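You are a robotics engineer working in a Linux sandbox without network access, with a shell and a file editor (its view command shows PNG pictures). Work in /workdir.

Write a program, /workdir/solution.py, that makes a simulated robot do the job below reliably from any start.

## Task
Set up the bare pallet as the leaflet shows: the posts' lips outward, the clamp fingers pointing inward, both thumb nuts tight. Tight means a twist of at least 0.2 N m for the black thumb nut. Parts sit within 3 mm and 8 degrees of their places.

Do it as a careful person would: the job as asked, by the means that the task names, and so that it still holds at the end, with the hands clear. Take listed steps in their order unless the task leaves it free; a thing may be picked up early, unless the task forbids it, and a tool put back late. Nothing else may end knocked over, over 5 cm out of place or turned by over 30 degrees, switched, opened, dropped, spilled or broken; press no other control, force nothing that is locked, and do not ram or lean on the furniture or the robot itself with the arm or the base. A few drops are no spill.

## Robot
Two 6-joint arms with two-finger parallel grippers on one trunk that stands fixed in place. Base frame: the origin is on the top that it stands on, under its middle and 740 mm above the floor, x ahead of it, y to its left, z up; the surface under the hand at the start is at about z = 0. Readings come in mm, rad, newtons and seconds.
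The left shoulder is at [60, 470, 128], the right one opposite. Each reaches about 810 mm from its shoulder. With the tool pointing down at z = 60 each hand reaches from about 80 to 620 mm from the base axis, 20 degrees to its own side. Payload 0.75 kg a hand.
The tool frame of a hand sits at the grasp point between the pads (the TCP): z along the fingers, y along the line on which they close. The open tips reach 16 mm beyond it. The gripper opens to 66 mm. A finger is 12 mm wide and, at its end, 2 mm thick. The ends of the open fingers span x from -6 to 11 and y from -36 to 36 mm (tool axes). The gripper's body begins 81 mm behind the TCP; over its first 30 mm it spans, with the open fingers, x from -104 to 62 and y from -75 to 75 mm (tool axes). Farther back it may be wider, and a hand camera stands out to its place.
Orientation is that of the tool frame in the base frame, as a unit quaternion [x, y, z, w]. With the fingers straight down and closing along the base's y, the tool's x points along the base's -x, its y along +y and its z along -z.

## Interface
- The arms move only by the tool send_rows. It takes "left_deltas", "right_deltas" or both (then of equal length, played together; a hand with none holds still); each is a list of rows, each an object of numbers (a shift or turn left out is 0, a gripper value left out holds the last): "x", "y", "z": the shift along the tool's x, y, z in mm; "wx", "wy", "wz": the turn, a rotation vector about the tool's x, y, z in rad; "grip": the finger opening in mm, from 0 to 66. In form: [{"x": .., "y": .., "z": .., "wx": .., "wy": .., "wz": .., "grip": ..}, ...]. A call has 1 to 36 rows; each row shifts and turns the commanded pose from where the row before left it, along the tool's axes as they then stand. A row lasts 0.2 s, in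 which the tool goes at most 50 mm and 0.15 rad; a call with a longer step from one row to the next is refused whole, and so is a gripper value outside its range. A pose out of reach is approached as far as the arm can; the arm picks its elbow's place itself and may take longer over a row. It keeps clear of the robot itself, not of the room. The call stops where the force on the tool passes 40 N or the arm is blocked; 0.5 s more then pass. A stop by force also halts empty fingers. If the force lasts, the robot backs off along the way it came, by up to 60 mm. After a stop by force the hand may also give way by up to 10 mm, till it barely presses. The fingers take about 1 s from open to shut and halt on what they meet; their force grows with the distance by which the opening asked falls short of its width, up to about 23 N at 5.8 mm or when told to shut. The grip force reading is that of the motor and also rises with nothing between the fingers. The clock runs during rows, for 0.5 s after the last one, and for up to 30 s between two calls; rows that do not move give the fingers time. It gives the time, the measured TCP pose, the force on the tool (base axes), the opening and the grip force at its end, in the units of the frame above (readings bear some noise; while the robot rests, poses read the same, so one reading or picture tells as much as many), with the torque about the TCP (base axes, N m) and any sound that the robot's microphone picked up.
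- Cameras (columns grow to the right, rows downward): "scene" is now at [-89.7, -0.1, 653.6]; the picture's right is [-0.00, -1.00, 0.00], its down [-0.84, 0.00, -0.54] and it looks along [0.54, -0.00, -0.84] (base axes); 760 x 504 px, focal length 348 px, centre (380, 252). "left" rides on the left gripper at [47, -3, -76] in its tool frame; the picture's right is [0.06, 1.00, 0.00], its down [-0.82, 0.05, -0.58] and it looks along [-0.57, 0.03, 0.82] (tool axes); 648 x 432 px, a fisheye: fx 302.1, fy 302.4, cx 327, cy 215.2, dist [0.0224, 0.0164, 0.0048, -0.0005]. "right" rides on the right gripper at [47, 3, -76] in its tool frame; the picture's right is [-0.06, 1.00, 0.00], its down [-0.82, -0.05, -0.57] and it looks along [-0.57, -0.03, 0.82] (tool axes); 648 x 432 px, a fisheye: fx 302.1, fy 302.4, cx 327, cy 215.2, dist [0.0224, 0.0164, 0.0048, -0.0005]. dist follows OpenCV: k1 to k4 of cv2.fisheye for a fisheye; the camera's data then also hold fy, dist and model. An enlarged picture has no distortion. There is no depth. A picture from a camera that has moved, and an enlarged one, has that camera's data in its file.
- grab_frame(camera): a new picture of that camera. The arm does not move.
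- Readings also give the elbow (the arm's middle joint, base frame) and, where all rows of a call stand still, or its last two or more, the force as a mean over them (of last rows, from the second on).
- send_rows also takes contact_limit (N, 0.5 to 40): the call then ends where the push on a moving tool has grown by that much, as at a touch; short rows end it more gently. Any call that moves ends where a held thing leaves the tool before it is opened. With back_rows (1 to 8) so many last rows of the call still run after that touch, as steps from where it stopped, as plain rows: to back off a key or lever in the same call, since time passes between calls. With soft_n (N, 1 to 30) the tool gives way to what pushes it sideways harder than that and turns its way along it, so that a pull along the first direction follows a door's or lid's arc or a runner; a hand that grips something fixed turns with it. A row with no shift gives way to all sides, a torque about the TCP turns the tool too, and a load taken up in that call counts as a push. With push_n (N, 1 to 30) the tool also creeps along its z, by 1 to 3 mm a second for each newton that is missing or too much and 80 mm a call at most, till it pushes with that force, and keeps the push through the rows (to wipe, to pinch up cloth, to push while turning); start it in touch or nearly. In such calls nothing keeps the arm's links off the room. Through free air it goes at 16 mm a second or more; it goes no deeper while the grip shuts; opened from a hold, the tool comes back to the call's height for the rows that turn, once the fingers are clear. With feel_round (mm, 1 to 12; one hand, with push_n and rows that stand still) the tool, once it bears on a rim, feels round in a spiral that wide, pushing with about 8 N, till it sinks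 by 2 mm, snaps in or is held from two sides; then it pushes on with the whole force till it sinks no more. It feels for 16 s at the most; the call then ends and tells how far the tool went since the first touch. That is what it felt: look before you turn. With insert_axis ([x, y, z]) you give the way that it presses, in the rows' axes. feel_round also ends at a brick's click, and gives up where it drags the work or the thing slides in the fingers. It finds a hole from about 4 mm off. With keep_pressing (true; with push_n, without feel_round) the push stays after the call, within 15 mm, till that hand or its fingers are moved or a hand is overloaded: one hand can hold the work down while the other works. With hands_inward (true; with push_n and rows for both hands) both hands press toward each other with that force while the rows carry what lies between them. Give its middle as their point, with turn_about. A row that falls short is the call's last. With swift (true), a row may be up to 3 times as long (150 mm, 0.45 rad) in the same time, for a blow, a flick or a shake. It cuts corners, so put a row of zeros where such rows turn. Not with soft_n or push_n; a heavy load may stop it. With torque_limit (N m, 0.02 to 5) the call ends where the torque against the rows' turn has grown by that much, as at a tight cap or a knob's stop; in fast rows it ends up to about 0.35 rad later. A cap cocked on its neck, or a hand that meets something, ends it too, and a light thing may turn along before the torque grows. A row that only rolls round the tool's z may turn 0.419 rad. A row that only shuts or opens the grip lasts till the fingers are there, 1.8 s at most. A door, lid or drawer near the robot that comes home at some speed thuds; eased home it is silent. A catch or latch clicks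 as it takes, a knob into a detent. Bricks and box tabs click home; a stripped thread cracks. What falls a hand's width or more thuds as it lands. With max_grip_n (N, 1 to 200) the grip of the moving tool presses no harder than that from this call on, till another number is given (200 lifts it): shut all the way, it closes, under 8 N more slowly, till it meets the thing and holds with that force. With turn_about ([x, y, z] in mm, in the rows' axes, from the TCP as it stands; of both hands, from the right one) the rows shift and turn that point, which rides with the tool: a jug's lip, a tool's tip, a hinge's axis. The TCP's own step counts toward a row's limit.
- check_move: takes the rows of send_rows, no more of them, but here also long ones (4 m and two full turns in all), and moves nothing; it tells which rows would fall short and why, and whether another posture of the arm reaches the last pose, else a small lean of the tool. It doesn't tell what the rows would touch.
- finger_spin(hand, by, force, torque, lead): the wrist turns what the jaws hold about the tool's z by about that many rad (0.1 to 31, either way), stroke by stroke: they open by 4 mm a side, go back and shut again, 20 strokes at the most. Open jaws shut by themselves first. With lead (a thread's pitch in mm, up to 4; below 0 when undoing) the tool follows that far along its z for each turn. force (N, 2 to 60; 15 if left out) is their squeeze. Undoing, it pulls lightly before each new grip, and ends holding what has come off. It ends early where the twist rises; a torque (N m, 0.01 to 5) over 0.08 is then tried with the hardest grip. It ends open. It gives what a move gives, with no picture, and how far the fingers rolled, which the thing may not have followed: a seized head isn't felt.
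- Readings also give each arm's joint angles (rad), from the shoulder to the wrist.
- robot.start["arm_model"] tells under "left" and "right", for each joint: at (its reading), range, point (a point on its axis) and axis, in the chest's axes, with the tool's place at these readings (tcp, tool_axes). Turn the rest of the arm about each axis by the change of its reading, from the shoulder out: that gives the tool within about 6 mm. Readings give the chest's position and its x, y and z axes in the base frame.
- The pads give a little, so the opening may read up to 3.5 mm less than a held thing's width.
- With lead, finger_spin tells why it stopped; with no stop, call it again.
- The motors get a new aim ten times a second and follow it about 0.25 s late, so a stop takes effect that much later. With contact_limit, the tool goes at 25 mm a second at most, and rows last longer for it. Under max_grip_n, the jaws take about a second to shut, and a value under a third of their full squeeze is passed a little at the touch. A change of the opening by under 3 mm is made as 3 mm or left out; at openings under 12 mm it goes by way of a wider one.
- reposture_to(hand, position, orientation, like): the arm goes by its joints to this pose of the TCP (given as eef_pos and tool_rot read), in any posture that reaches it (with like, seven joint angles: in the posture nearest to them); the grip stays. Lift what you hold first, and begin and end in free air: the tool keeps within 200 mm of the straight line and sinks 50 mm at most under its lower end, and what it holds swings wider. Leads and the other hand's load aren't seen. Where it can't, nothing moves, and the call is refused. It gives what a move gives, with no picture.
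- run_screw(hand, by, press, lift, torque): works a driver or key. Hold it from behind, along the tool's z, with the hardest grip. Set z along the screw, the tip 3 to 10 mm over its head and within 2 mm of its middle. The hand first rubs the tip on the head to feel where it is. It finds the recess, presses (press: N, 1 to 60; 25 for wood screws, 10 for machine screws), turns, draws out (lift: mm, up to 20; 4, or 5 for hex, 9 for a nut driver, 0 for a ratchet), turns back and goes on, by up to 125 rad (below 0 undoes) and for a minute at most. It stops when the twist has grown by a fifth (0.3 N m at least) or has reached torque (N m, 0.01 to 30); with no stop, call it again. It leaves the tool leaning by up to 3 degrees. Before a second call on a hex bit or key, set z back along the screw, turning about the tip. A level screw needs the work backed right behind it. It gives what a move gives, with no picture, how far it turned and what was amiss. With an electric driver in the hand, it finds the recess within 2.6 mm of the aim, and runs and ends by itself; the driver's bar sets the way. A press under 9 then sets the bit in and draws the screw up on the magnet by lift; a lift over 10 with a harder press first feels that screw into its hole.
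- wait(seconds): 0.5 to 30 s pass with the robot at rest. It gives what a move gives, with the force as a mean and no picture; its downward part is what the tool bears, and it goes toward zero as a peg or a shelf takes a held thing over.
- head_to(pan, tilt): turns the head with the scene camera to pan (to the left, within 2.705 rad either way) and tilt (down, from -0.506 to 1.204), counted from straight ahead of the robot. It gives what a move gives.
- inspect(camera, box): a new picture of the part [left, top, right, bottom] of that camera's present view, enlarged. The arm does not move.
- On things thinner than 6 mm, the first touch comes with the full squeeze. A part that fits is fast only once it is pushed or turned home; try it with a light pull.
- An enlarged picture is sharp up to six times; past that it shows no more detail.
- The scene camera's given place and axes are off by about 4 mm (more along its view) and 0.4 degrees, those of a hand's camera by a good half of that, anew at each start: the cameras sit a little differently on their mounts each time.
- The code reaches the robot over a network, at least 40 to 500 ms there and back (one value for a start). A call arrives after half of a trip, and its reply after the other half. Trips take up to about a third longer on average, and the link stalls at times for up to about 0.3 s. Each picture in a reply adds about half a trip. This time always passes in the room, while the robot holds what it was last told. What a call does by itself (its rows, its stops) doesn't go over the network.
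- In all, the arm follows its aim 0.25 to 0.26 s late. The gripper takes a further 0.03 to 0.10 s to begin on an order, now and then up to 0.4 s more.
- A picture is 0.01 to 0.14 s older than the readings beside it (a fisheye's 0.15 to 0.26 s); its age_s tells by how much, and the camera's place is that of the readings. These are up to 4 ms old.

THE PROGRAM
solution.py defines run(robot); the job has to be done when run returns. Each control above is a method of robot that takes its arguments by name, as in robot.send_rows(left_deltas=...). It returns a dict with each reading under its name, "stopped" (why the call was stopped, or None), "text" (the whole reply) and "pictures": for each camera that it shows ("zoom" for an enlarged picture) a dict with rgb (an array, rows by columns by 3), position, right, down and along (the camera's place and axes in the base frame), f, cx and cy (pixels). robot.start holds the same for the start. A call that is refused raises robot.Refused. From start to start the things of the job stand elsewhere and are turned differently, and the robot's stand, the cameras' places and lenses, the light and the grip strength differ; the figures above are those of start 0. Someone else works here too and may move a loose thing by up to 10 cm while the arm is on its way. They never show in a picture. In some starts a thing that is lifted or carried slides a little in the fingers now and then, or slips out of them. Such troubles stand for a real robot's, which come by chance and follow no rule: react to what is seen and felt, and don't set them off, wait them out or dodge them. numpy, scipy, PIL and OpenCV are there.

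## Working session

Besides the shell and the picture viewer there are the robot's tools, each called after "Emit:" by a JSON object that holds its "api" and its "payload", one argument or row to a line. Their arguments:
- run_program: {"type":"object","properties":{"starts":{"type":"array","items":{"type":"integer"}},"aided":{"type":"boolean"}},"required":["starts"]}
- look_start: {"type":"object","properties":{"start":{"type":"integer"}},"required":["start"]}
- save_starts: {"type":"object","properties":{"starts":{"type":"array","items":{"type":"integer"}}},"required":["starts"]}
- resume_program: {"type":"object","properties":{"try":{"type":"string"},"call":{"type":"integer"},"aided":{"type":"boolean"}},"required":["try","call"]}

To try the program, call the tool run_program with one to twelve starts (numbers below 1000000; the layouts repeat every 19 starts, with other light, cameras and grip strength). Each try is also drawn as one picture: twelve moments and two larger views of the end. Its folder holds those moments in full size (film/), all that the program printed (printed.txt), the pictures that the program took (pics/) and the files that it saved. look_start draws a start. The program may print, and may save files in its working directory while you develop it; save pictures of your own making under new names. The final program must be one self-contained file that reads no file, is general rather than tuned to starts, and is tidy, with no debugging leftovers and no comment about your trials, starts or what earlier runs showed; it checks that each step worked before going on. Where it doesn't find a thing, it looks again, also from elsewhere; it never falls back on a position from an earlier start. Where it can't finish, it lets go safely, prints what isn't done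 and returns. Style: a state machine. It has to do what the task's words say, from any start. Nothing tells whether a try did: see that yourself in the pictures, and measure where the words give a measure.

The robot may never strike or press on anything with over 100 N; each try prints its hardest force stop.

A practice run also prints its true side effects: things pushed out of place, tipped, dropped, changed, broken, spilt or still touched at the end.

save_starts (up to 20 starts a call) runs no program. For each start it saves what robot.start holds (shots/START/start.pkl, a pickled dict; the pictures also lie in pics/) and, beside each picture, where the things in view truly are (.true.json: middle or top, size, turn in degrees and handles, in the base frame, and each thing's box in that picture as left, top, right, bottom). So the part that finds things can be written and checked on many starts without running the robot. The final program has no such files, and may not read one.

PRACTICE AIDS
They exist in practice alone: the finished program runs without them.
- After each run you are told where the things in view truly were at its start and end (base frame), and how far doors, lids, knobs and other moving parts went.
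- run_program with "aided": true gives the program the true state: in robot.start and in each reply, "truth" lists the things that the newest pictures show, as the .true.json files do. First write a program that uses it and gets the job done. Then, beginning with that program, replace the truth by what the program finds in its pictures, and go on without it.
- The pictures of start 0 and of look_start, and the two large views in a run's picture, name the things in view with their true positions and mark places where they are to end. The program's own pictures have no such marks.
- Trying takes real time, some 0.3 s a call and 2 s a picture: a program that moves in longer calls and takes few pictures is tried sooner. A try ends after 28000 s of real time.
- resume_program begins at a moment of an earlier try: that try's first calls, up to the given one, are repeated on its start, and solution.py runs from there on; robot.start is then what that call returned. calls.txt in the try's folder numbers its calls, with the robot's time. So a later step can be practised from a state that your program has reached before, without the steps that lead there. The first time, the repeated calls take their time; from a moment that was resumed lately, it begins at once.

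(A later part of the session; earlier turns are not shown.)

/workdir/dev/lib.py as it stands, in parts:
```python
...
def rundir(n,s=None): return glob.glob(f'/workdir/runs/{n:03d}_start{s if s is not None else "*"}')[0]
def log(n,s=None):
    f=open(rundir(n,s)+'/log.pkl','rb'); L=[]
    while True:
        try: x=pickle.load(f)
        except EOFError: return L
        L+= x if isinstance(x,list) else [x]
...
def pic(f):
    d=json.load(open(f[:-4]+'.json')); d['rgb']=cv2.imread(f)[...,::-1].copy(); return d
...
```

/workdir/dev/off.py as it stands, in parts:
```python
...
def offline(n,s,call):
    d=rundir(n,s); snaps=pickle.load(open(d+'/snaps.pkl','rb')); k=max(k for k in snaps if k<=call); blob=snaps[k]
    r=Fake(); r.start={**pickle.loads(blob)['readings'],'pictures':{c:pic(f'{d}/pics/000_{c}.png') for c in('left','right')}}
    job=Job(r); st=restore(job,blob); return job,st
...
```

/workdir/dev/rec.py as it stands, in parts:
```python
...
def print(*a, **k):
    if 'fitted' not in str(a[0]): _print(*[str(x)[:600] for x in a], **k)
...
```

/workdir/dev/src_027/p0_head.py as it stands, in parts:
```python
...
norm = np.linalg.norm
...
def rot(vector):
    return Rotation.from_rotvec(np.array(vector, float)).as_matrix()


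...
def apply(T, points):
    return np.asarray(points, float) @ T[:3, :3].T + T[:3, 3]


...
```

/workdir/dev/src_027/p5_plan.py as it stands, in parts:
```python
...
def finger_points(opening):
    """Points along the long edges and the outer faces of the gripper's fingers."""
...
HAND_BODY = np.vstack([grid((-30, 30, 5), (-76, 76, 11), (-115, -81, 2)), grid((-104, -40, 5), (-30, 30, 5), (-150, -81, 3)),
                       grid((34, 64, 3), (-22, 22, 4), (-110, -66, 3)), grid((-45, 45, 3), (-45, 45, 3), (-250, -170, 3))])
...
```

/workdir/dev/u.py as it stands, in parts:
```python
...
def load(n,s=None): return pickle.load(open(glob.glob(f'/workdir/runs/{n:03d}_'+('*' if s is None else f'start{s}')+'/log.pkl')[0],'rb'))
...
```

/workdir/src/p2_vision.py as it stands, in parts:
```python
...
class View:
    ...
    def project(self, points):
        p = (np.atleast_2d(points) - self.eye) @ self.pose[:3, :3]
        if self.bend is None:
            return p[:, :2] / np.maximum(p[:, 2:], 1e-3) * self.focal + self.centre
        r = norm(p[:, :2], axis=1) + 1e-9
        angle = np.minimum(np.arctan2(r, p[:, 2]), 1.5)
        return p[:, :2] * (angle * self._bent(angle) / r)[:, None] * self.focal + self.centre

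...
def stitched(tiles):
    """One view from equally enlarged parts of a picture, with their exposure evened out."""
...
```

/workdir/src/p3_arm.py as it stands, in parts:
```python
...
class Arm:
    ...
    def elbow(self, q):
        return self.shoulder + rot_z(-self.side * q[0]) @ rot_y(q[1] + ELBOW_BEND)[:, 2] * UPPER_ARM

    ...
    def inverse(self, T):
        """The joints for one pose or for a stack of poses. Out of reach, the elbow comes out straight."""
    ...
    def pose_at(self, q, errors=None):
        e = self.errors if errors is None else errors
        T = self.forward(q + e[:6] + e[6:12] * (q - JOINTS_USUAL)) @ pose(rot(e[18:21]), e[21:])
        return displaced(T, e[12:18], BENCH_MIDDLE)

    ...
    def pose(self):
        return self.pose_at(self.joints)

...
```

```bash
cd /workdir/src; sed -n 301,600p p6_job.py
```

```text
            thing.pose, off = T, (inv(arm.pose) @ T @ self.grasp)[:3, 3]
            trace('off', off)  #DBG
            if (abs(off) < [2.0, 2.0, 2.5]).all():
                return State.GRIP
            arm.glide(T @ self.grasp, dither=2)
        if norm(off) > 5:
            raise Trouble('the hand does not come to rest at the part')
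        return State.GRIP

    def grip(self):
        arm, thing = self.arm, self.thing
        off = (inv(arm.pose) @ thing.pose @ self.grasp)[:3, 3]
        arm.set_grip(0)
        trace('grip', arm.opening, arm.reading('finger_force'))  #DBG
        if self.planner.grip.skew:
            self.let_go()
            self.bench.things.remove(thing)
            self.setbacks[thing.kind] += 1
            return State.SURVEY
        if not -4.5 < arm.opening - self.planner.grip.width < 3:
            raise Trouble(f'the fingers did not close on the {thing.kind.name}')
        thing.held = pose(None, off * [1, 0, 1]) @ inv(self.grasp)
        arm.glide(lifted(arm.pose, RISE), 7)
        self.fumbles = self.retries = 0
        self.sight_held(6)
        return State.CARRY

    def carry(self):
        arm, kind = self.arm, self.thing.kind
        self.place = self.planner.put(arm, self.held, seat=self.fumbles < 2) or Place(self.thing.pose)
        hand = self.place.pose @ inv(self.held)
        trace('place', self.place.pose[:3, 3], self.place.seat is not None, 'tilt %.0f' % (math.acos(min(1, -hand[2, 2])) / DEG), arm.joints_for(hand))  #DBG
        if self.place.seat is None:
            self.travel(arm, lifted(hand, 30), dither=2)
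            return State.SET_DOWN
        self.travel(arm, arm.raised(hand, STUD_TOP + 30 - self.place.seat[2, 3] * 0.8))
        self.sight_held(6)
        self.sight_pallet()
        arm.glide(lifted(self.place.pose, kind.entry + LOOK_HEIGHT) @ inv(self.held), 15, dither=2)
        return State.ALIGN

    def set_down(self):
        """Stands the part on the bench, for a new grip."""
        arm, thing, goal = self.arm, self.thing, self.place.pose
        with contextlib.suppress(Unseen):
            self.sight_held(6)
        arm.lower(lifted(goal, 9) @ inv(self.held), 20)
        arm.press_down(12, 3)
        with contextlib.suppress(Unseen):
            self.sight_held(3)
        T = arm.pose @ self.held
        trace('down', d6(goal, T), arm.reading('contact_force'))  #DBG
        if T[2, 3] > goal[2, 3] + 6 + 2 * self.fumbles:
            raise Trouble(f'the {thing.kind.name} does not reach the bench')
        thing.pose = pose(goal[:3, :3], np.r_[T[:2, 3], goal[2, 3]])
        self.let_go()
        self.shunned[thing.kind].clear()
        self.setbacks[thing.kind] += 1
        return State.SURVEY

    # ---- fitting it

    def align(self):
        """Brings the part to rest just over its hole or stud."""
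        arm, kind = self.arm, self.thing.kind
        goal, lag = lifted(self.place.pose, kind.entry + 5), 0.0
        self.sight_pallet()
        for attempt in range(5):
            wanted = arm.lower(goal @ inv(self.held), LOOK_HEIGHT - 5, lag)
            self.sight_held(3)
            self.sight_pallet()
            lag += (wanted - arm.joints) / min(attempt + 1, 2)
            aside, _, angle = misfit(kind, arm.pose @ self.held, goal)
            trace('align', d6(goal, arm.pose @ self.held), '%.1f %.1f' % (aside, angle / DEG), lag * 1000)  #DBG
            if aside < 0.9 + 0.3 * attempt and angle < (1.5 + 0.4 * attempt) * DEG:
                return State.INSERT
        raise Trouble(f'the {kind.name} does not line up with its seat')

    def insert(self):
        """Presses the part home. Where it meets a rim, the hand feels round for the way in."""
        arm, kind = self.arm, self.thing.kind
        home = THREAD_LENGTH if kind is NUT else 0.0
        for force, search in ((6, {}), (8, {'feel_round': 3}), (11, {'feel_round': 4})):
            reply = arm.press_down(round(kind.entry / 3) + 8, force, **search)
            self.sight_held(4)
            _, height, _ = misfit(kind, arm.pose @ self.held, self.place.pose)
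            trace('insert', force, d6(self.place.pose, arm.pose @ self.held), arm.reading('contact_force'), reply['stopped'] and reply['stopped'][28:70], text=reply['text'])  #DBG
            if height < home + 2.2:
                return State.RELEASE
            self.sight_pallet()
            aside = misfit(kind, arm.pose @ self.held, self.place.pose)[0]
            if aside > (3 if height > kind.entry - 4 else 9) and self.retries < 2:
                self.retries += 1
                arm.glide(lifted(self.place.pose, kind.entry + LOOK_HEIGHT) @ inv(self.held), 8, dither=2)
                return State.ALIGN
        raise Trouble(f'the {kind.name} does not go home')

    def release(self):
        """Lets go, and checks from above that the part sits in its seat."""
        thing = self.thing
        thing.pose = lifted(self.place.pose, THREAD_LENGTH if thing.kind is NUT else 0.0)
        thing.seat = self.place.seat
        self.let_go(dither=1)
        self.check_seat()
        print(f'{thing.kind.name} fitted')
        self.shunned[thing.kind].clear()
        return State.REACH_NUT if thing.kind is NUT else State.SURVEY

    def check_seat(self):
        """Looks at the present part from the hand. If it does not sit in its seat, it counts as loose again."""
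        thing = self.thing
        self.sight_pallet()
        T = self.sight(self.picture_of(thing.pose, 4), [thing.pose], spread([1 * DEG, 1 * DEG, 2 * DEG], [0.5, 0.5, 4]), 4)
        aside, height, angle = (np.inf,) * 3 if T is None else misfit(thing.kind, T, thing.pose)
        trace('seated', '%.1f %.1f %.1f' % (aside, height, angle / DEG))  #DBG
        if aside > 2.5 or height > 2.2 or angle > 6 * DEG:
            thing.pose, thing.seat, thing.tight = thing.pose if T is None else T, None, False
            raise Trouble(f'the {thing.kind.name} does not sit in its seat')

    # ---- the thumb nuts

    def nut_hand(self, arm):
        """The hand's pose round the nut, with the wrist's last axis as upright as the reach allows, and its cost."""
        centre = apply(self.thing.pose, UP * NUT_GRIP_HEIGHT)
        heading = math.atan2(*(centre - arm.shoulder)[1::-1])
        leans = np.arange(0, 25, 0.5)
        hands = np.array([pointing_down(centre, heading, lean * DEG) @ pose(None, (0, 0, 5 - TIP)) for lean in leans])
        costs = 0.7 * leans + strain(arm.joints_for(hands)) + 0.3 * (arm is not self.arm)
        return hands[costs.argmin()], costs.min()

    def reach_nut(self):
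        """Puts the open fingers round the nut."""
        self.arm = arm = min(self.rig.arms, key=lambda arm: self.nut_hand(arm)[1])
        hand, cost = self.nut_hand(arm)
        if not np.isfinite(cost):
            raise Trouble('no hand reaches the thumb nut')
        trace('nut', arm.name, hand[:3, 3], 'lean %.1f' % (math.acos(min(1, -hand[2, 2])) / DEG))  #DBG
        self.park(but=arm)
        self.travel(arm, arm.raised(hand, 30), NUT_OPENING, dither=2)
        self.sight_pallet()
        self.grasp = inv(self.thing.pose) @ hand
        self.centre_on_nut()
        return State.RUN_DOWN

    def thread_left(self):
        return self.thing.pose[2, 3] - (self.bench.pallet @ self.thing.seat)[2, 3]

    def off_nut(self):
        return self.arm.pose[:3, 3] - (self.thing.pose @ self.grasp)[:3, 3]

    def is_round_nut(self, sideways, above, below):
        """Whether the hand is within so many mm of its place. It may be lower while the nut is still high."""
        off = self.off_nut()
        trace('centre', off, '%.2f' % self.arm.joints[5])  #DBG
        return norm(off[:2]) < sideways and -below - self.thread_left() < off[2] < above

    def centre_on_nut(self):
        """Brings the open fingers to their place round the nut, without rolling the wrist."""
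        arm = self.arm
        for attempt in range(7):
            q = arm.joints_for(lifted(self.thing.pose @ self.grasp, -self.thread_left() / 2))
            arm.glide(arm.pose_at(np.r_[q[:5], arm.joints[5]]), 8, dither=2)
            self.sight_pallet()
            if self.is_round_nut(1.4 + 0.2 * attempt, 1.5 + 0.2 * attempt, 2.0 + 0.2 * attempt):
                return
        raise Trouble('the hand does not come to rest at the thumb nut')

    def grip_nut(self):
        if not self.is_round_nut(2.4, 3.0, 4.0):
            self.centre_on_nut()
        self.arm.set_grip(0)
        if abs(self.arm.opening - NUT.grips[0].width) > 5:
            raise Trouble('the fingers did not close on the thumb nut')

    def roll_to(self, angle, step):
        """Rolls the wrist to that angle from its middle, clockwise as seen from the arm. Tells whether it got there."""
        return self.arm.roll(angle + self.arm.side * self.arm.joints[5], step, torque_limit=SNUG)

    def run_down(self):
        """Spins the nut down its stud, stroke by stroke, till it meets the clamp finger."""
        arm, thing = self.arm, self.thing
        for _ in range(14):
            free = self.roll_to(-STROKE, 0.4)
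            if free:
                self.grip_nut()
                free = self.roll_to(STROKE, 0.3)
                thing.pose = lifted(thing.pose, -min(THREAD_PITCH * STROKE / math.pi, self.thread_left()))
            trace('stroke', self.off_nut(), '%.2f' % arm.joints[5], arm.reading('wrist_torque'), arm.reading('contact_force'), arm.opening, free)  #DBG
            if free:
                arm.set_grip(NUT_OPENING)
                if not self.is_round_nut(4.0, np.inf, 2.0):
                    self.centre_on_nut()
            else:
                self.clear_of_nut()
                self.roll_to(-0.6, 0.4)
                self.centre_on_nut()
                if self.sight_nut() < 1.5:
                    return State.TIGHTEN
        raise Trouble('the thumb nut does not run down')

    def clear_of_nut(self):
        """Opens the fingers while the hand rises, for after a stop the arm would sag onto the clamp finger."""
        self.arm.glide(lifted(self.arm.pose, 12), 3, grip=NUT_OPENING)

    def sight_nut(self):
        """Measures how far the nut has still to run down."""
        thing = self.thing
        T = self.sight(self.picture_of(thing.pose, 6), [thing.pose], spread(1 * DEG, [0.5, 0.5, 5]), 6)
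        if T is None:
            raise Trouble('the thumb nut does not show on its stud')
        thing.pose = lifted(thing.pose, max(T[2, 3] - thing.pose[2, 3], -self.thread_left()))
        trace('nut height', '%.1f' % self.thread_left())  #DBG
        return self.thread_left()

    def twist(self):
        """Rolls on by a small step; returns the torque against it."""
        if not self.arm.roll(0.04, 0.025):
            raise Trouble('the wrist was stopped')
        return -np.dot(self.arm.reading('wrist_torque'), self.arm.pose[:3, 2])

    def tighten(self):
        """Turns the nut on in small steps till it resists with the torque wanted."""
        arm = self.arm
        friction = np.mean([self.twist() for _ in range(6)][1:])
        self.grip_nut()
        torques = [0.0]
        while len(torques) < 40 and torques[-1] < TIGHT and not max(torques) > max(TIGHT_ENOUGH, torques[-1] + 0.12):
            torques.append(self.twist() - friction)
        trace('tighten', '%.2f' % friction, np.array(torques), arm.opening, arm.reading('finger_force'), self.off_nut())  #DBG
        on_nut_alone = self.off_nut()[2] > -5
        arm.relax()
        self.clear_of_nut()
        arm.glide(arm.raised(arm.pose, 20), 8)
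        self.thing.tight = on_nut_alone and np.sort(torques)[-2:].mean() > TIGHT_ENOUGH
        if not self.thing.tight:
            raise Trouble('the thumb nut is not tight yet')
        print(f'thumb nut tightened to {max(torques):.2f} N m')
        return State.SURVEY

    # ---- the end, and troubles

    def verify(self):
        """Checks the parts that no nut holds once more: from the head, and from a hand where that leaves a doubt."""
        view = self.rig.panorama()
        self.bench.survey(view)
        for self.thing in [thing for thing in self.bench.things if thing.kind in (PAD, PIN, TALL_POST, SHORT_POST)]:
            trace('verify', self.thing.kind.name, '%.2f' % self.bench.presence(view, self.thing))  #DBG
            if self.bench.presence(view, self.thing) < 0.4:
                self.arm = arm = min(self.rig.arms, key=lambda arm: norm(arm.shoulder - self.thing.middle))
                self.park(but=arm)
                outward = self.thing.middle - apply(self.bench.pallet, PALLET.middle)
                hand = pointing_down(self.thing.middle, math.atan2(-outward[1], -outward[0]))
                self.travel(arm, arm.raised(hand, 75), WIDE_OPEN)
                self.check_seat()
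        self.park()
        return State.DONE

    def recover(self):
        """Gets the hand clear, with the part if that is still in it."""
        arm, thing = self.arm, self.thing
        arm.relax()
        self.fumbles += 1
        if self.held is not None and self.has_lost_grip():
            thing.held = None
            self.bench.things.remove(thing)
        if self.held is None and 3 < arm.opening < 33:          # the fingers may be shut on something
            arm.set_grip(arm.opening + 12)
        lowest = arm.pose[2, 3] - TIP if self.held is None else apply(arm.pose @ self.held, thing.kind.shape.corners)[:, 2].min()
        rise = PALLET_TOP + STUD_TOP + 10 - lowest
        if rise > 0:
            arm.glide(lifted(arm.pose, min(rise, RISE + 15)), 8)
        return State.SURVEY if len(self.calibrated) == 2 else State.PREPARE

    def give_up(self):
        """Puts down what the hand holds, and parks the arms."""
        if self.held is not None and not self.has_lost_grip():
            self.place = self.planner.put(self.arm, self.held, seat=False) or Place(self.thing.pose)
            self.travel(self.arm, lifted(self.place.pose, 30) @ inv(self.held))
            self.arm.press_down(20, 3)
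            self.let_go()
        self.park()
        return State.DONE


def run(robot):
    Job(robot).run()
```

```bash
cd /workdir/dev; cat rec.py drop.py lib.py off.py h2.py j3.py h6.py
```

```text
# ---- recorder (development only)
import pickle, time, traceback, os, glob, resource
np.set_printoptions(precision=1, suppress=True, linewidth=200)
LOG, REPLIES, SNAPS, STATE = [], [], {}, dict(n=0, t=0.0, truth=None, t0=time.time())
ALL_KINDS = {k.name: k for k in (BLOCK, *PARTS)}
def d6(A, B):
    t = twist_between(A, B, A[:3, 3]); return np.r_[t[3:], t[:3] / DEG]
def seat_no(kind, seat): return None if seat is None else [s is seat for s in kind.seats].index(True)
def snapshot(job, state):
    b, arms = job.bench, job.rig.arms
    return pickle.dumps(dict(state=state.name, arms=[{k: getattr(a, k) for k in ('errors', 'doubt', 'joints', 'aim', 'mount', 'read_mount', 'settled', 'rest', 'rests')} for a in arms],
        readings={k: v for k, v in job.rig.readings.items() if k not in ('pictures', 'truth')},
        bench={k: getattr(b, k) for k in ('pallet', 'head_camera', 'leaflet', 'wall', 'sides')}, refuted=[(t.kind.name, t.pose) for t in b.refuted],
        things=[(t.kind.name, t.pose, seat_no(t.kind, t.seat), t.held, t.tight) for t in b.things], calibrated=[arms.index(a) for a in job.calibrated],
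        setbacks={k and k.name: v for k, v in job.setbacks.items()}, shunned={k.name: [(arms.index(a), h) for a, h in v] for k, v in job.shunned.items()},
        arm=arms.index(job.arm), thing=b.things.index(job.thing) if job.thing in b.things else None, grasp=job.grasp, gap=job.planner and job.planner.gap, grip=job.planner and job.planner.kind.grips.index(job.planner.grip),
        place=job.place and (job.place.pose, [(k.name, seat_no(k, job.place.seat)) for k in PARTS if any(s is job.place.seat for s in k.seats)])))
def restore(job, blob):
    s = pickle.loads(blob); b, arms = job.bench, job.rig.arms
    for a, d in zip(arms, s['arms']): vars(a).update(d)
    vars(b).update(s['bench']); b.refuted = [Thing(ALL_KINDS[k], p) for k, p in s['refuted'] if p.ndim == 2]
    b.things = [Thing(ALL_KINDS[k], T, None if i is None else ALL_KINDS[k].seats[i], h, t) for k, T, i, h, t in s['things']]
    job.calibrated = [arms[i] for i in s['calibrated']]; job.arm = arms[s['arm']]; job.grasp = s['grasp']
    for k, v in s['shunned'].items(): job.shunned[ALL_KINDS[k]] = [(arms[i], h) for i, h in v]
    if s['thing'] is not None:
        job.thing = b.things[s['thing']]
        if s['gap']: job.planner = Planner(arms, b, job.thing, job.thing.kind.grips[min(s.get('grip') or 0, len(job.thing.kind.grips) - 1)], s['gap'])
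    if s['place']: job.place = Place(s['place'][0], *[ALL_KINDS[k].seats[i] for k, i in s['place'][1]])
    return State[s['state']]
def trace(*words, view=None, others=(), job=None, **extra):
    with np.printoptions(precision=2 if words[0] in ('tighten', 'stroke', 'place') else 1):
        line = '%d %.0f %s' % (STATE['n'], STATE['t'], ' '.join(str(w) for w in words).replace('np.float64', ''))
    with open('trace.txt', 'a') as f: f.write(line + '\n')
    if job is not None:
        SNAPS.setdefault(STATE['n'], snapshot(*job)); WATCH(*job)
    if view is not None:
        extra['view'] = dict(rgb=cv2.imencode('.jpg', np.asarray(view.rgb, np.uint8), [1, 92])[1], pose=view.pose, read=view.read, focal=view.focal, centre=view.centre, bend=view.bend)
        names = {id(k.shape): k.name for k in (BLOCK, *PARTS)}
        extra['others'] = [(names.get(id(s), 'pallet'), T) for s, T in others]
        extra['blockers'] = [(s.solids[3].corners[4:, 1].max() * -2, T) for s, T in view.blockers]
    with open('log.pkl', 'ab') as f: pickle.dump(dict(line=line, tag=words[0], n=STATE['n'], truth=STATE['truth'], **extra), f)
class Recorder:
    def __init__(self, robot): self.robot, self.start, self.Refused = robot, robot.start, robot.Refused
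    def __getattr__(self, name):
        def call(**k):
            STATE['n'] += 1
            try: r = getattr(self.robot, name)(**k)
            except self.Refused as e: REPLIES.append((name, k, str(e))); raise
            STATE['t'] = r.get('time_s', STATE['t']); STATE['truth'] = r.get('truth') or STATE['truth']
            REPLIES.append((name, k, {a: ({c: {x: y for x, y in p.items() if x != 'rgb'} for c, p in b.items()} if a == 'pictures' else b) for a, b in r.items() if a != 'truth'}))
            snd = [l for l in r['text'].split('\n') if 'sound' in l or 'heard' in l or 'microph' in l]
            if snd: trace('SOUND', snd)
            return r
        return call
HOOK = lambda job: None
WATCH = lambda job, state: None
RESUME = None
class Enough(BaseException): pass
def HALT(e): trace('EXC', traceback.format_exc()[-900:]); print(traceback.format_exc()[-600:])
_print = print
def print(*a, **k):
    if 'fitted' not in str(a[0]): _print(*[str(x)[:600] for x in a], **k)
def run(robot):
    try:
        rec, state = Recorder(robot), State.PREPARE
        if RESUME:
            blob = pickle.load(open(f'/workdir/runs/{RESUME[0]}/snaps.pkl', 'rb'))[RESUME[1]]
            rec.start = {**pickle.loads(blob)['readings'], **robot.start}; STATE['n'] = RESUME[1]
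            import json
            rec.start['pictures'] = {c: {**json.load(open(f'/workdir/runs/{RESUME[0]}/pics/000_{c}.json')), 'rgb': np.zeros((432, 648, 3), np.uint8)} for c in ('left', 'right')}
        job = Job(rec)
        if RESUME: state = restore(job, blob)
        job.run(HOOK(job) or state)
    except Enough: pass
    except Exception: print(traceback.format_exc()[-600:])
    finally:
        print('real %.0f cpu %.0f mem %.0f' % (time.time() - STATE['t0'], time.process_time(), resource.getrusage(0).ru_maxrss / 1024))
        pickle.dump(SNAPS, open('snaps.pkl', 'wb'))
        pickle.dump(({a: b for a, b in robot.start.items() if a != 'pictures'}, REPLIES), open('replies.pkl', 'wb'))

# ---- stress test (development only): lets go of parts on the way
import random
RND = random.Random(int(os.getcwd().split('start')[-1]) + 1000)
DROP = dict(armed=None, count=collections.Counter(), chance=0.45)
def WATCH(job, state):
    DROP['armed'] = None
    if state is State.CARRY and DROP['count'][job.thing.kind] < 2 and RND.random() < DROP['chance']:
        DROP['armed'] = job
_get = Recorder.__getattr__
def _getattr(self, name):
    call = _get(self, name)
    def wrapped_call(**k):
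        job = DROP['armed']
        if job is None or name != 'send_rows': return call(**k)
        key = job.arm.name + '_deltas'
        rows = k[key]; DROP['armed'] = None; DROP['count'][job.thing.kind] += 1
        i = RND.randrange(1, max(2, len(rows) - 3))
        rows = [dict(r) for r in rows[:i + 3]]; rows[min(i, len(rows) - 1)]['grip'] = job.planner.grip.width + 14.0
        call(**{key: rows})
        r = dict(call(**{key: [{'grip': 0.0}]}))
        trace('DROP', job.thing.kind.name, i, r[job.arm.name + '_eef_pos'])
        r['stopped'] = 'the held thing left the tool'
        return r
    return wrapped_call
Recorder.__getattr__ = _getattr
import glob as _g
for _f in sorted(_g.glob('/workdir/src/p[0-9]*.py')): exec(compile(open(_f).read(),_f,'exec'),globals())
import sys; sys.path.insert(0,"/workdir/dev"); from u import *
np.set_printoptions(precision=2, suppress=True, linewidth=170)
def overlay(view,items,scale=3,pad=12,crop=True,others=(),gain=1.0,size=None):
    E=[(visible_edges(s,T,view,others),T) for s,T in items]; P=[view.project(apply(T,e.points)) if len(e) else np.zeros((0,2)) for e,T in E]
    A=np.vstack(P)
    lo,hi=np.zeros(2,int),view.size
    if crop and len(A): lo=np.maximum(A.min(0)-pad,0).astype(int); hi=np.minimum(A.max(0)+pad,view.size).astype(int)
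    if size: scale=size/max(hi-lo)
    im=cv2.resize(np.clip(view.rgb[lo[1]:hi[1],lo[0]:hi[0]]*gain,0,255).astype('u1'),None,fx=scale,fy=scale,interpolation=cv2.INTER_CUBIC)
    for (e,T),p in zip(E,P):
        for q,f in zip((p-lo+.5)*scale-.5,e.faint): cv2.circle(im,(int(q[0]*16),int(q[1]*16)),14,(0,255,255) if f else (255,0,255),-1,cv2.LINE_AA,4)
    return im

def mkview(d):
    p=dict(rgb=d['rgb'],right=d['read'][:3,0],down=d['read'][:3,1],along=d['read'][:3,2],position=d['read'][:3,3],f=d['focal'][0],fy=d['focal'][1],cx=d['centre'][0]+.5,cy=d['centre'][1]+.5)
    if d['bend'] is not None: p['dist']=d['bend']
    v=View(p); v.pose=d['pose']; return v
import json,os,time
def pics(n,s):
    out=[]
    for f in sorted(glob.glob(f'/workdir/runs/{n:03d}_start{s}/pics/*.png')):
        d=json.load(open(f[:-4]+'.json')); d['rgb']=cv2.imread(f)[...,::-1].copy(); d['file']=f; out.append(d)
    return out
NAME={'tall corner post':'tall post','short corner post':'short post','black thumb nut':'thumb nut'}
def panos(n,s):
    P=[p for p in pics(n,s) if 'zoom' in p['file'] and p['rgb'].shape[1]==760]; return stitched(P[:6]),stitched(P[6:18])
def truth_of(s):
    import re
    T=json.load(open(glob.glob(f'/workdir/shots/{s%19}/pics/*scene.true.json')[0]))['things']; return T
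def truth_pose(t):
    k=NAME.get(t['name'],t['name']); sh=SHAPES[k]; R=rot_z((t['yaw']+(180 if 'post' in k else 270 if 'finger' in k else 0))*DEG)
    return pose(R,np.array(t['centre'])-R@sh.middle)
KINDS={k.name:k for k in PARTS}; SHAPES={k.name:k.shape for k in PARTS}
def trace(*a,**k): pass
def d6(A, B):
    t = twist_between(A, B, A[:3, 3]); return np.r_[t[3:], t[:3] / DEG]
SHAPES.update(pallet=PALLET, block=BLOCK.shape)
def rundir(n,s=None): return glob.glob(f'/workdir/runs/{n:03d}_start{s if s is not None else "*"}')[0]
def log(n,s=None):
    f=open(rundir(n,s)+'/log.pkl','rb'); L=[]
    while True:
        try: x=pickle.load(f)
        except EOFError: return L
        L+= x if isinstance(x,list) else [x]
def entry_view(e):
    d=dict(e['view']); d['rgb']=cv2.imdecode(d['rgb'],1); v=mkview(d)
    v.blockers=[(fingers(abs(o)),T) for o,T in e['blockers']]
    return v,[(SHAPES[n],T) for n,T in e['others']]
def show(L,ns,name='a',size=400,cols=4,tags=('sight',),crop=False):
    ims=[]
    for e in L:
        if e['n'] in ns and 'view' in e and e['tag'] in tags:
            v,o=entry_view(e); im=overlay(v,[(SHAPES[e['shape']],e['T'])],others=o,crop=crop,size=size)
            cv2.putText(im,str(e['n']),(4,16),0,.6,(255,255,0),2); ims.append(im)
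    mont(ims,cols,name)
def pic(f):
    d=json.load(open(f[:-4]+'.json')); d['rgb']=cv2.imread(f)[...,::-1].copy(); return d
def true_of(e,off):
    m=apply(e['T'],SHAPES[e['shape']].middle)-off
    c=[t for t in e['truth'] or [] if NAME.get(t['name'],t['name'])==e['shape']]
    if not c: return None
    t=min(c,key=lambda t:norm(t['centre']-m)); return t if norm(t['centre']-m)<25 else None
def frame_off(L):
    e=[e for e in L if e['tag']=='cal'][0]; p=[t for x in L for t in x['truth'] or [] if 'pallet' in t['name']][0]
    return (apply(e['T'],PALLET.middle)-p['centre'])*[1,1,0]
exec(open('/workdir/dev/lib.py').read())
_r=open('/workdir/dev/rec.py').read(); exec(_r[_r.index('ALL_KINDS ='):_r.index('def trace')])
class Fake:
    Refused=Exception
def offline(n,s,call):
    d=rundir(n,s); snaps=pickle.load(open(d+'/snaps.pkl','rb')); k=max(k for k in snaps if k<=call); blob=snaps[k]
    r=Fake(); r.start={**pickle.loads(blob)['readings'],'pictures':{c:pic(f'{d}/pics/000_{c}.png') for c in('left','right')}}
    job=Job(r); st=restore(job,blob); return job,st
def topview(bench,name='a',extra=()):
    R=Relief(bench); h=R.heights[100:560,80:680]; im=cv2.applyColorMap(np.clip(h*2.5,0,255).astype('u1'),cv2.COLORMAP_TURBO)
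    im=cv2.resize(im[::-1,::-1],None,fx=1.6,fy=1.6); cv2.imwrite(f'/workdir/v/{name}.png',im)
exec(open('/workdir/dev/lib.py').read())
import sys
d=rundir(int(sys.argv[1]),int(sys.argv[2])); a,b=int(sys.argv[3]),int(sys.argv[4]); side=sys.argv[5]
st,R=pickle.load(open(d+'/replies.pkl','rb'))
np.set_printoptions(precision=1)
for i in range(a-1,b):
    name,k,r=R[i]
    if name in('grab_frame','inspect'): continue
    rows=k.get(side+'_deltas') or []
    q=np.array(r[side+'_joint angles'])[[0,1,3,4,5,6]]
    what='grip' if len(rows)==1 else 'roll' if rows and set(rows[0])=={'wz'} else name
    print(i+1,what,len(rows),np.round(r[side+'_eef_pos'],1),np.round(q,3).tolist(),r[side+'_opening'],r[side+'_contact_force'])
exec(open('/workdir/dev/off.py').read())
import sys
n,s,a,b,side=int(sys.argv[1]),int(sys.argv[2]),int(sys.argv[3]),int(sys.argv[4]),sys.argv[5]
job,_=offline(n,s,a); arm=job.rig.arms[side=='right']
st,R=pickle.load(open(rundir(n,s)+'/replies.pkl','rb'))
np.set_printoptions(precision=1)
def P(r): return pose(Rotation.from_quat(r[side+'_tool_rot']).as_matrix(),r[side+'_eef_pos'])
C=None; t0=0
for i,(name,k,r) in enumerate(R):
    if isinstance(r,str): continue
    rows=k.get(side+'_deltas')
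    if name=='reposture_to' and k['hand']==side: C=pose(Rotation.from_quat(k['orientation']).as_matrix(),k['position'])
    elif rows and C is not None:
        for w in rows: C=C@pose(rot([w.get(x,0) for x in('wx','wy','wz')]),[w.get(x,0) for x in 'xyz'])
        if r['stopped'] or 'push_n' in k: C=P(r)
    if a<=i+1<=b and C is not None and (rows or name=='reposture_to'):
        q=np.array(r[side+'_joint angles'])[[0,1,3,4,5,6]]
        print(i+1,name[:4],len(rows or []),'dt %.1f'%(r['time_s']-t0),'cmd',C[:3,3],'meas-cmd',P(r)[:3,3]-C[:3,3],'q3 %.3f'%q[2],'dq',(arm.inverse(P(r))-arm.inverse(C))*1000,'dq(read)',(q-arm.inverse(C))[1:3]*1000, [l for l in r['text'].split('\n') if 'short' in l or 'reach' in l][:1])
    t0=r.get('time_s',t0)
exec(open('/workdir/dev/lib.py').read())
import sys
ims=[]
for s in sys.argv[2:]:
    d=rundir(int(sys.argv[1]),int(s)); f=sorted(glob.glob(d+'/film/*'))
    im=cv2.imread([x for x in f if 'end' not in x][-1])[...,::-1].copy(); cv2.putText(im,s,(4,20),0,.7,(255,255,0),2); ims.append(im[:400])
mont(ims,2,'a',1.2)
```

```bash
cd /workdir/runs/028_start68; grep -n "TROUBLE\|DROP\|drop" trace.txt | cut -c1-200 | head -60
```

```text
24:45 109 DROP rest pad 4 [180.4, 68.3, 176.3]
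25:45 109 TROUBLE the held thing left the tool
41:63 156 DROP rest pad 6 [275.0, -101.8, 167.7]
42:63 156 TROUBLE the held thing left the tool
105:139 323 TROUBLE the rest pad does not reach the bench
112:149 345 TROUBLE stopped in row 26 (left hand): the force on the tool passed its limit at 45 N (the readings are from after the stop); the commanded pose is now the measured one
242:305 662 DROP tall post 9 [358.8, 89.7, 186.9]
243:305 662 TROUBLE the held thing left the tool
289:354 758 DROP tall post 20 [108.4, 205.7, 68.6]
290:354 758 TROUBLE the held thing left the tool
302:370 795 TROUBLE stopped in row 10 (right hand): the held thing left the tool; the commanded pose is now the measured one
367:448 961 DROP short post 11 [136.8, 59.3, 181.9]
368:448 961 TROUBLE the held thing left the tool
383:466 1000 DROP short post 12 [223.9, 27.2, 170.5]
384:466 1000 TROUBLE the held thing left the tool
463:565 1215 TROUBLE the left hand did not get where it was sent
470:576 1236 TROUBLE the left hand did not get where it was sent
477:587 1256 TROUBLE the left hand did not get where it was sent
484:598 1276 TROUBLE the left hand did not get where it was sent
491:609 1297 TROUBLE the left hand did not get where it was sent
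498:620 1317 TROUBLE the left hand did not get where it was sent
524:666 1407 TROUBLE the left hand did not get where it was sent
605:764 1623 DROP spacer sleeve 4 [266.9, -444.9, 174.5]
606:764 1623 TROUBLE the held thing left the tool
622:784 1653 TROUBLE the hand does not come to rest at the part
666:834 1750 TROUBLE the spacer sleeve is not where it was seen
674:847 1783 TROUBLE the spacer sleeve is not where it was seen
682:859 1820 TROUBLE the spacer sleeve is not where it was seen
690:871 1868 TROUBLE the spacer sleeve is not where it was seen
698:892 1878 TROUBLE no hand can get at the spacer sleeve
704:899 1942 TROUBLE no hand can get at the spacer sleeve
712:909 2007 TROUBLE the spacer sleeve is not where it was seen
720:930 2017 TROUBLE no hand can get at the spacer sleeve
726:937 2081 TROUBLE no hand can get at the spacer sleeve
734:946 2151 TROUBLE the spacer sleeve is not where it was seen
742:967 2158 TROUBLE no hand can get at the spacer sleeve
750:986 2222 TROUBLE no hand can get at the spacer sleeve
756:993 2285 TROUBLE no hand can get at the spacer sleeve
762:1000 2314 TROUBLE no hand can get at the spacer sleeve
770:1019 2343 TROUBLE no hand can get at the spacer sleeve
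```

```bash
cd /workdir/runs/028_start68; sed -n 88,122p trace.txt | cut -c1-220; echo; sed -n 452,470p trace.txt | cut -c1-220; cd /workdir/dev; python3 h2.py 28 68 130 152 left
```

```text
118 267 == SURVEY right rest pad
125 275 survey True [291.7 -50.1] -89.81 missing ['clamp finger']
125 275 == PLAN right rest pad
125 275 plan rest pad [248.4 142.9  26. ] up -1.00 left cost 45.5 tilt 41 11 ((0, 0, 13),) 0.0
125 275 == APPROACH left rest pad
128 294 sight 0.70 [ 0.7  0.6  0.2 -0.5  0.3  2.3]
130 300 sight 0.74 [ 0.   0.5 -0.2 -0.  -0.2 -0.2]
130 300 off [-1.7  0.6  1.3]
130 300 == GRIP left rest pad
131 302 grip 26.4 32.9
133 305 sight 0.79 [-0.4  0.  -0.   0.2 -0.1  0.2]
133 305 == CARRY left rest pad
133 305 place [460. -55.  14.] False tilt 50 [ 0.76  0.92  1.03  0.89  0.81 -1.35]
135 316 == SET_DOWN left rest pad
136 316 sight 0.70 [-0.9  0.1  0.7  0.3 -0.1  0.2]
139 323 sight 0.67 [ 0.  -0.  -0.   0.1  0.1  0. ]
139 323 down [ 0.3 -1.9  9.4 -0.5 -0.9 -0.1] [-0.8, 0.3, 3.3]
139 323 TROUBLE the rest pad does not reach the bench
139 323 == RECOVER left rest pad
141 328 == SURVEY left rest pad
148 334 survey True [291.7 -50.1] -89.81 missing ['clamp finger']
148 334 == PLAN left rest pad
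148 334 == CARRY left rest pad
148 334 place [520.   5.  14.] False tilt 50 [ 0.61  0.96  0.96  0.89  0.94 -1.43]
149 345 TROUBLE stopped in row 26 (left hand): the force on the tool passed its limit at 45 N (the readings are from after the stop); the commanded pose is now the measured one
149 345 == RECOVER left rest pad
151 347 == SURVEY left rest pad
158 353 survey True [291.7 -50.1] -89.81 missing ['clamp finger']
158 353 == PLAN left rest pad
158 353 == CARRY left rest pad
158 353 place [460. -55.  14.] False tilt 50 [ 0.76  0.92  1.04  0.89  0.8  -1.36]
160 367 == SET_DOWN left rest pad
161 367 sight 0.67 [-0.  -0.   0.1  0.1 -0.   0. ]
164 374 sight 0.66 [-0.   0.  -0.  -0.1  0.  -0.1]
164 374 down [ 0.6 -2.1  1.6 -0.9 -0.6  0.2] [0.8, -0.2, 5.5]

555 1178 == PLAN right short post
555 1178 plan short post [260.9 165.4  12.8] up -0.00 left cost 139.1 tilt 45 5 ((0, 0, -10),) 0.0
555 1178 == APPROACH left short post
558 1192 sight 0.61 0.60 0.52 0.53 0.34 0.33 0.30 0.34 [-1.  -0.3  0.3 -0.3 -0.7 -0.6]
560 1199 sight 0.78 [-1.3 -0.4 -0.1 -0.1  1.1  0.1]
560 1199 off [ 0.8 -0.8  2.4]
560 1199 == GRIP left short post
561 1200 grip 12.8 33.1
563 1203 sight 0.72 [-0.2 -0.2 -0.5  0.6 -1.1  0.7]
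563 1203 == CARRY left short post
563 1203 place [554.02  70.35  12.95] False tilt 44 [ 0.58  0.7   1.4   0.73  0.5  -1.04]
565 1215 TROUBLE the left hand did not get where it was sent
565 1215 == RECOVER left short post
567 1219 == SURVEY left short post
574 1224 survey True [291.6 -50.1] -89.78 missing ['clamp finger']
574 1224 == PLAN left short post
574 1224 == CARRY left short post
574 1224 place [554.02  70.35  12.95] False tilt 44 [ 0.58  0.7   1.4   0.73  0.5  -1.04]
576 1236 TROUBLE the left hand did not get where it was sent
131 grip 1 [247.2 144.6  25.7] [1.421, 0.297, 2.128, -0.99, 0.96, -0.967] 26.4 [1.0, 1.1, -0.3]
132 send_rows 10 [246.5 143.9  73. ] [1.424, 0.183, 2.089, -0.909, 1.049, -1.11] 26.4 [1.3, 0.6, -3.2]
134 send_rows 36 [446.7 -65.6  36.2] [0.773, 0.909, 0.976, 0.838, 0.862, -1.262] 26.4 [-4.6, 4.3, -0.2]
135 send_rows 14 [449.  -61.5  32.5] [0.768, 0.908, 0.99, 0.838, 0.855, -1.276] 26.4 [-0.6, -0.3, -1.2]
137 send_rows 11 [455.3 -58.5  30.7] [0.759, 0.897, 1.026, 0.878, 0.81, -1.33] 26.4 [-0.9, 1.1, 2.3]
138 send_rows 12 [454.1 -59.4  23.8] [0.761, 0.908, 1.031, 0.89, 0.799, -1.354] 26.4 [-0.8, 0.3, 3.3]
140 reposture_to 0 [452.7 -59.1  18.7] [0.763, 0.915, 1.033, 0.887, 0.799, -1.361] 26.4 [-2.8, 1.0, 1.9]
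141 send_rows 11 [451.4 -57.4  65.8] [0.763, 0.853, 0.974, 0.787, 0.901, -1.208] 26.4 [0.2, -0.9, -2.7]
142 send_rows 27 [326.2 470.9 216.9] [0.009, -0.267, 1.894, -0.019, 1.573, 0.023] 26.4 [2.3, -0.5, -0.4]
149 send_rows 36 [505.2 -12.8  90.2] [0.634, 0.857, 0.911, 0.841, 0.997, -1.384] 26.4 [-2.9, 0.2, -0.6]
150 reposture_to 0 [505.1 -12.   88.9] [0.634, 0.857, 0.911, 0.836, 0.998, -1.386] 26.4 [-5.4, 3.7, 5.7]
151 send_rows 7 [503.8 -12.2 101.4] [0.635, 0.862, 0.852, 0.796, 1.056, -1.307] 26.4 [4.1, -4.0, -2.1]
152 send_rows 25 [328.9 471.  215.4] [0.014, -0.262, 1.894, -0.024, 1.564, 0.019] 26.4 [1.9, 0.0, 0.7]
```

```bash
cd /workdir/dev; cat > k1.py <<'E'
exec(open('/workdir/dev/off.py').read())
job,st=offline(28,68,148); print(st)
b=job.bench; print('wall',b.wall,'leaflet',b.leaflet[:3,3], b.leaflet[:3,0])
for t in b.things: print(t.kind.name,t.middle, t.held is not None)
st0,R=pickle.load(open(rundir(28,68)+'/replies.pkl','rb'))
name,k,r=R[148]; print(r['text'][:900])
arm=job.rig.arms[0]
C=arm.aim.copy()
for i,w in enumerate(k['left_deltas']):
    C=C@pose(rot([w.get(x,0) for x in('wx','wy','wz')]),[w.get(x,0) for x in 'xyz'])
    q=arm.inverse(C); print(i+1,C[:3,3],C[:3,2],q, 'elbow',arm.elbow(q), 'step %.0f'%norm([w.get(x,0) for x in 'xyz']))
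E
python3 k1.py; grep -n "" /workdir/runs/028_start68/calls.txt | sed -n 145,152p | cut -c1-200
```

```text
State.PLAN
wall 706.6583579420965 leaflet [ 487.88 -174.74    0.  ] [ 0.73 -0.47 -0.5 ]
block [217.67 249.15  10.78] False
block [356.12 205.11  10.85] False
tall post [493.15 213.26  36.63] False
tall post [422.47 112.83  36.71] False
short post [  2.88 183.1   27.69] False
short post [328.06 308.23  27.66] False
clamp finger [  73.59 -177.66    5.92] False
locating pin [251.36 276.74  37.91] False
locating pin [245.3  214.89  37.91] False
thumb nut [ 472.98 -461.94    7.47] False
spacer sleeve [ 194.23 -401.78   18.01] False
spacer sleeve [ 232.69 -469.15   18.03] False
thumb nut [ 446.17 -189.62    7.46] False
rest pad [249.12 143.93  21.01] True
rest pad [ 291.87 -115.1    37.  ] False
time_s: 344.6
left_eef_pos: [505.2, -12.8, 90.2]
left_tool_rot: [0.677, 0.608, -0.29, 0.298]
left_contact_force: [-2.9, 0.2, -0.6]
left_wrist_torque: [-0.04, -0.03, 0.07]
left_opening: 26.4
left_finger_force: 32.8
left_joint angles: [0.634, 0.857, 0.0, 0.911, 0.841, 0.997, -1.384]
left_elbow: [273.9, 312.0, 280.0]
right_eef_pos: [323.4, -472.7, 221.1]
right_tool_rot: [-0.005, 1.0, -0.014, 0.015]
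right_contact_force: [0.2, 0.6, 0.5]
right_wrist_torque: [-0.01, 0.0, -0.01]
right_opening: 65.6
right_finger_force: 0.1
right_joint angles: [0.01, -0.335, 0.0, 1.939, -0.028, 1.508, 0.002]
right_elbow: [17.9, -470.0, 431.2]
left joints allow a turn about the tool's z of: [1.571, -4.363]
chest position: [0.3, -0.0, 127.8]
chest axes: [[1.0, -0.0001, 0.0], [0.0001, 1.0, 0.0], [0.0, 0.0, 1.0]]
head pan, tilt: [-0.002, 1.082]
stops so far: 1, the hardest at 45 N
stopped in row 26 (left hand): the fo
1 [325.53 470.91 218.76] [-0.05  0.02 -1.  ] [ 0.01 -0.28  1.9  -0.02  1.57  0.03] elbow [ 35.71 470.27 432.75] step 4
2 [346.18 455.98 218.86] [-0.03 -0.01 -1.  ] [ 0.04 -0.22  1.84  0.01  1.55 -0.03] elbow [ 52.92 470.29 433.65] step 25
3 [363.04 441.7  219.53] [-0.01 -0.04 -1.  ] [ 0.06 -0.18  1.8   0.05  1.53 -0.07] elbow [ 66.83 469.59 433.67] step 22
4 [380.44 425.54 219.81] [ 0.   -0.08 -1.  ] [ 0.09 -0.13  1.75  0.08  1.52 -0.12] elbow [ 81.62 468.09 432.99] step 24
5 [398.43 407.14 219.7 ] [ 0.02 -0.12 -0.99] [ 0.12 -0.07  1.69  0.11  1.5  -0.18] elbow [ 97.4  465.61 431.45] step 26
6 [417.06 385.91 218.88] [ 0.03 -0.16 -0.99] [ 0.15 -0.02  1.63  0.15  1.47 -0.24] elbow [114.38 461.9  428.81] step 28
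7 [435.9  361.71 217.48] [ 0.04 -0.2  -0.98] [ 0.18  0.04  1.57  0.2   1.45 -0.3 ] elbow [132.34 456.72 424.84] step 31
8 [454.47 334.59 215.17] [ 0.05 -0.25 -0.97] [ 0.22  0.11  1.5   0.24  1.43 -0.37] elbow [150.94 449.93 419.31] step 33
9 [471.92 304.73 211.96] [ 0.06 -0.3  -0.95] [ 0.26  0.18  1.42  0.29  1.4  -0.44] elbow [169.56 441.43 412.13] step 35
10 [487.68 272.74 207.67] [ 0.07 -0.36 -0.93] [ 0.29  0.25  1.35  0.34  1.37 -0.52] elbow [187.74 431.31 403.23] step 36
11 [501.03 239.54 202.57] [ 0.07 -0.41 -0.91] [ 0.33  0.33  1.27  0.39  1.35 -0.6 ] elbow [204.71 419.89 392.82] step 36
12 [511.67 205.98 196.61] [ 0.06 -0.46 -0.88] [ 0.37  0.4   1.2   0.43  1.32 -0.67] elbow [220.1  407.49 381.09] step 36
13 [519.39 173.06 190.15] [ 0.05 -0.51 -0.86] [ 0.41  0.47  1.13  0.48  1.29 -0.74] elbow [233.47 394.62 368.48] step 34
14 [524.26 141.61 183.28] [ 0.05 -0.55 -0.83] [ 0.45  0.53  1.06  0.53  1.27 -0.81] elbow [244.63 381.75 355.47] step 33
15 [526.77 112.32 176.36] [ 0.03 -0.59 -0.8 ] [ 0.48  0.6   0.99  0.57  1.25 -0.88] elbow [253.78 369.31 342.34] step 30
16 [527.23  85.41 169.5 ] [ 0.02 -0.63 -0.78] [ 0.51  0.65  0.93  0.61  1.22 -0.94] elbow [261.   357.53 329.47] step 28
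17 [526.02  60.94 162.88] [ 0.01 -0.66 -0.75] [ 0.54  0.71  0.88  0.64  1.21 -0.99] elbow [266.52 346.58 317.11] step 25
18 [523.71  38.76 156.48] [-0.   -0.69 -0.73] [ 0.57  0.75  0.83  0.68  1.19 -1.04] elbow [270.78 336.46 305.18] step 23
19 [520.34  18.22 150.15] [-0.01 -0.71 -0.7 ] [ 0.59  0.8   0.78  0.71  1.17 -1.09] elbow [273.94 326.95 293.61] step 22
20 [516.03  -1.14 143.92] [-0.03 -0.73 -0.68] [ 0.61  0.84  0.73  0.74  1.15 -1.14] elbow [276.2  317.89 282.24] step 21
21 [515.77   2.43 118.04] [-0.03 -0.73 -0.69] [ 0.61  0.85  0.81  0.76  1.11 -1.19] elbow [277.5  318.56 281.06] step 26
22 [515.17   2.5   98.31] [-0.04 -0.73 -0.68] [ 0.61  0.86  0.86  0.78  1.07 -1.23] elbow [278.87 317.64 278.18] step 20
23 [514.56   2.68  78.57] [-0.04 -0.73 -0.68] [ 0.61  0.88  0.89  0.81  1.03 -1.28] elbow [280.79 316.39 274.03] step 20
24 [514.04   2.76  58.77] [-0.04 -0.73 -0.68] [ 0.61  0.9   0.92  0.83  1.   -1.32] elbow [283.23 314.74 268.49] step 20
25 [513.62   2.88  39.03] [-0.04 -0.73 -0.68] [ 0.61  0.92  0.94  0.86  0.97 -1.37] elbow [286.05 312.88 261.78] step 20
26 [508.09  -6.03  39.38] [-0.06 -0.74 -0.67] [ 0.62  0.94  0.91  0.86  0.99 -1.35] elbow [285.92 308.61 256.83] step 10
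27 [520.51   8.84  58.04] [-0.01 -0.73 -0.68] [ 0.6   0.88  0.96  0.84  0.96 -1.37] elbow [283.04 318.4  272.73] step 27
28 [508.97  -5.1   40.56] [-0.06 -0.74 -0.67] [ 0.62  0.93  0.91  0.86  0.99 -1.35] elbow [285.8  309.23 257.8 ] step 25
29 [519.72   7.9   56.87] [-0.01 -0.73 -0.68] [ 0.6   0.88  0.96  0.84  0.96 -1.37] elbow [283.23 317.78 271.79] step 23
30 [509.74  -4.2   41.84] [-0.06 -0.74 -0.68] [ 0.62  0.93  0.92  0.86  0.99 -1.35] elbow [285.6  309.85 258.91] step 22
31 [519.03   6.91  55.64] [-0.02 -0.74 -0.68] [ 0.6   0.89  0.95  0.84  0.97 -1.37] elbow [283.48 317.14 270.71] step 20
32 [510.62  -3.27  42.97] [-0.05 -0.74 -0.68] [ 0.62  0.93  0.92  0.86  0.98 -1.36] elbow [285.49 310.45 259.84] step 18
33 [518.29   5.89  54.47] [-0.02 -0.74 -0.68] [ 0.6   0.89  0.95  0.85  0.97 -1.37] elbow [283.7  316.47 269.65] step 17
34 [511.37  -2.38  44.15] [-0.05 -0.74 -0.68] [ 0.62  0.92  0.92  0.86  0.98 -1.36] elbow [285.29 311.05 260.89] step 15
35 [517.44   4.97  53.33] [-0.02 -0.74 -0.68] [ 0.6   0.89  0.95  0.85  0.97 -1.37] elbow [283.85 315.88 268.78] step 13
36 [512.23  -1.4   45.35] [-0.05 -0.74 -0.68] [ 0.61  0.92  0.93  0.86  0.98 -1.36] elbow [285.16 311.69 261.86] step 11
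145:145 334.9 s inspect
146:146 335.0 s inspect
147:147 335.2 s inspect
148:148 335.4 s inspect
149:149 344.6 s send_rows
150:150 345.4 s reposture_to
151:151 347.4 s send_rows
152:152 353.1 s send_rows
```

```bash
cd /workdir/dev; cat >> k1.py <<'E'
E
cat > k2.py <<'E'
exec(open('/workdir/dev/off.py').read())
job,st=offline(28,68,148)
L=log(28,68)
e=[e for e in L if e['n']==148][0]
for t in e['truth']: print(t['name'],t['centre'],t.get('size'),t.get('yaw'))
st0,R=pickle.load(open(rundir(28,68)+'/replies.pkl','rb'))
print(R[148][2]['text'][850:])
fs=sorted(glob.glob(rundir(28,68)+'/pics/14[3-8]*zoom.png')); print(fs)
v=stitched([pic(f) for f in fs[:6]]); v.pose=job.bench.head_camera
im=np.clip(v.rgb,0,255).astype('u1').copy()
arm=job.rig.arms[0]; C=arm.aim.copy()
for i,w in enumerate(R[148][1]['left_deltas'][:25]):
    C=C@pose(rot([w.get(x,0) for x in('wx','wy','wz')]),[w.get(x,0) for x in 'xyz'])
T=arm.pose_at(arm.inverse(C)); print(T)
P=apply(T,np.vstack([HAND_BODY,finger_points(26)])); print(P[:,2].min(), P[P[:,2].argsort()[:5]])
for p in v.project(P): cv2.circle(im,(int(p[0]),int(p[1])),2,(255,0,255),-1)
cv2.imwrite('/workdir/v/a.png',cv2.resize(im[...,::-1],None,fx=.7,fy=.7))
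E
python3 k2.py
```

```text
tall corner post [421.0, 113.0, 37.0] [26.0, 26.0, 74.0] 29.0
tall corner post [492.0, 213.0, 37.0] [26.0, 26.0, 74.0] -130.0
short corner post [2.0, 184.0, 28.0] [26.0, 26.0, 56.0] -155.0
short corner post [327.0, 308.0, 28.0] [26.0, 26.0, 56.0] -8.0
rest pad [321.0, 469.0, 208.0] [28.0, 28.0, 42.0] -12.0
locating pin [251.0, 277.0, 38.0] [15.0, 15.0, 64.0] -96.0
rest pad [290.0, -115.0, 37.0] [28.0, 28.0, 42.0] 147.0
locating pin [244.0, 215.0, 38.0] [15.0, 15.0, 64.0] -96.0
spacer sleeve [191.0, -401.0, 18.0] [20.0, 20.0, 36.0] -83.0
clamp finger [71.0, -177.0, 6.0] [22.0, 69.0, 12.0] -106.0
spacer sleeve [230.0, -469.0, 18.0] [20.0, 20.0, 36.0] -145.0
clamp finger [528.0, -389.0, 6.0] [22.0, 69.0, 12.0] 104.0
black thumb nut [444.0, -190.0, 8.0] [28.0, 28.0, 15.0] 80.0
black thumb nut [470.0, -462.0, 8.0] [28.0, 28.0, 15.0] 97.0
pin block [217.0, 249.0, 11.0] [116.0, 116.0, 22.0] -96.0
post block [355.0, 205.0, 11.0] [116.0, 116.0, 22.0] -90.0
dest at 45 N
stopped in row 26 (left hand): the force on the tool passed its limit at 45 N (the readings are from after the stop); the commanded pose is now the measured one
['/workdir/runs/028_start68/pics/143_zoom.png', '/workdir/runs/028_start68/pics/145_zoom.png', '/workdir/runs/028_start68/pics/146_zoom.png', '/workdir/runs/028_start68/pics/147_zoom.png', '/workdir/runs/028_start68/pics/148_zoom.png']Traceback (most recent call last):
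  File "/workdir/dev/k2.py", line 9, in <module>
    v=stitched([pic(f) for f in fs[:6]]); v.pose=job.bench.head_camera
  File "/workdir/src/p2_vision.py", line 78, in stitched
    gain = np.median(np.vstack([(old + 1) / (new + 1) for old, new in seams]), 0) if seams else 1
                                ~~~~~~~~~~^~~~~~~~~~~
ValueError: operands could not be broadcast together with shapes (648,3) (504,3) 
```

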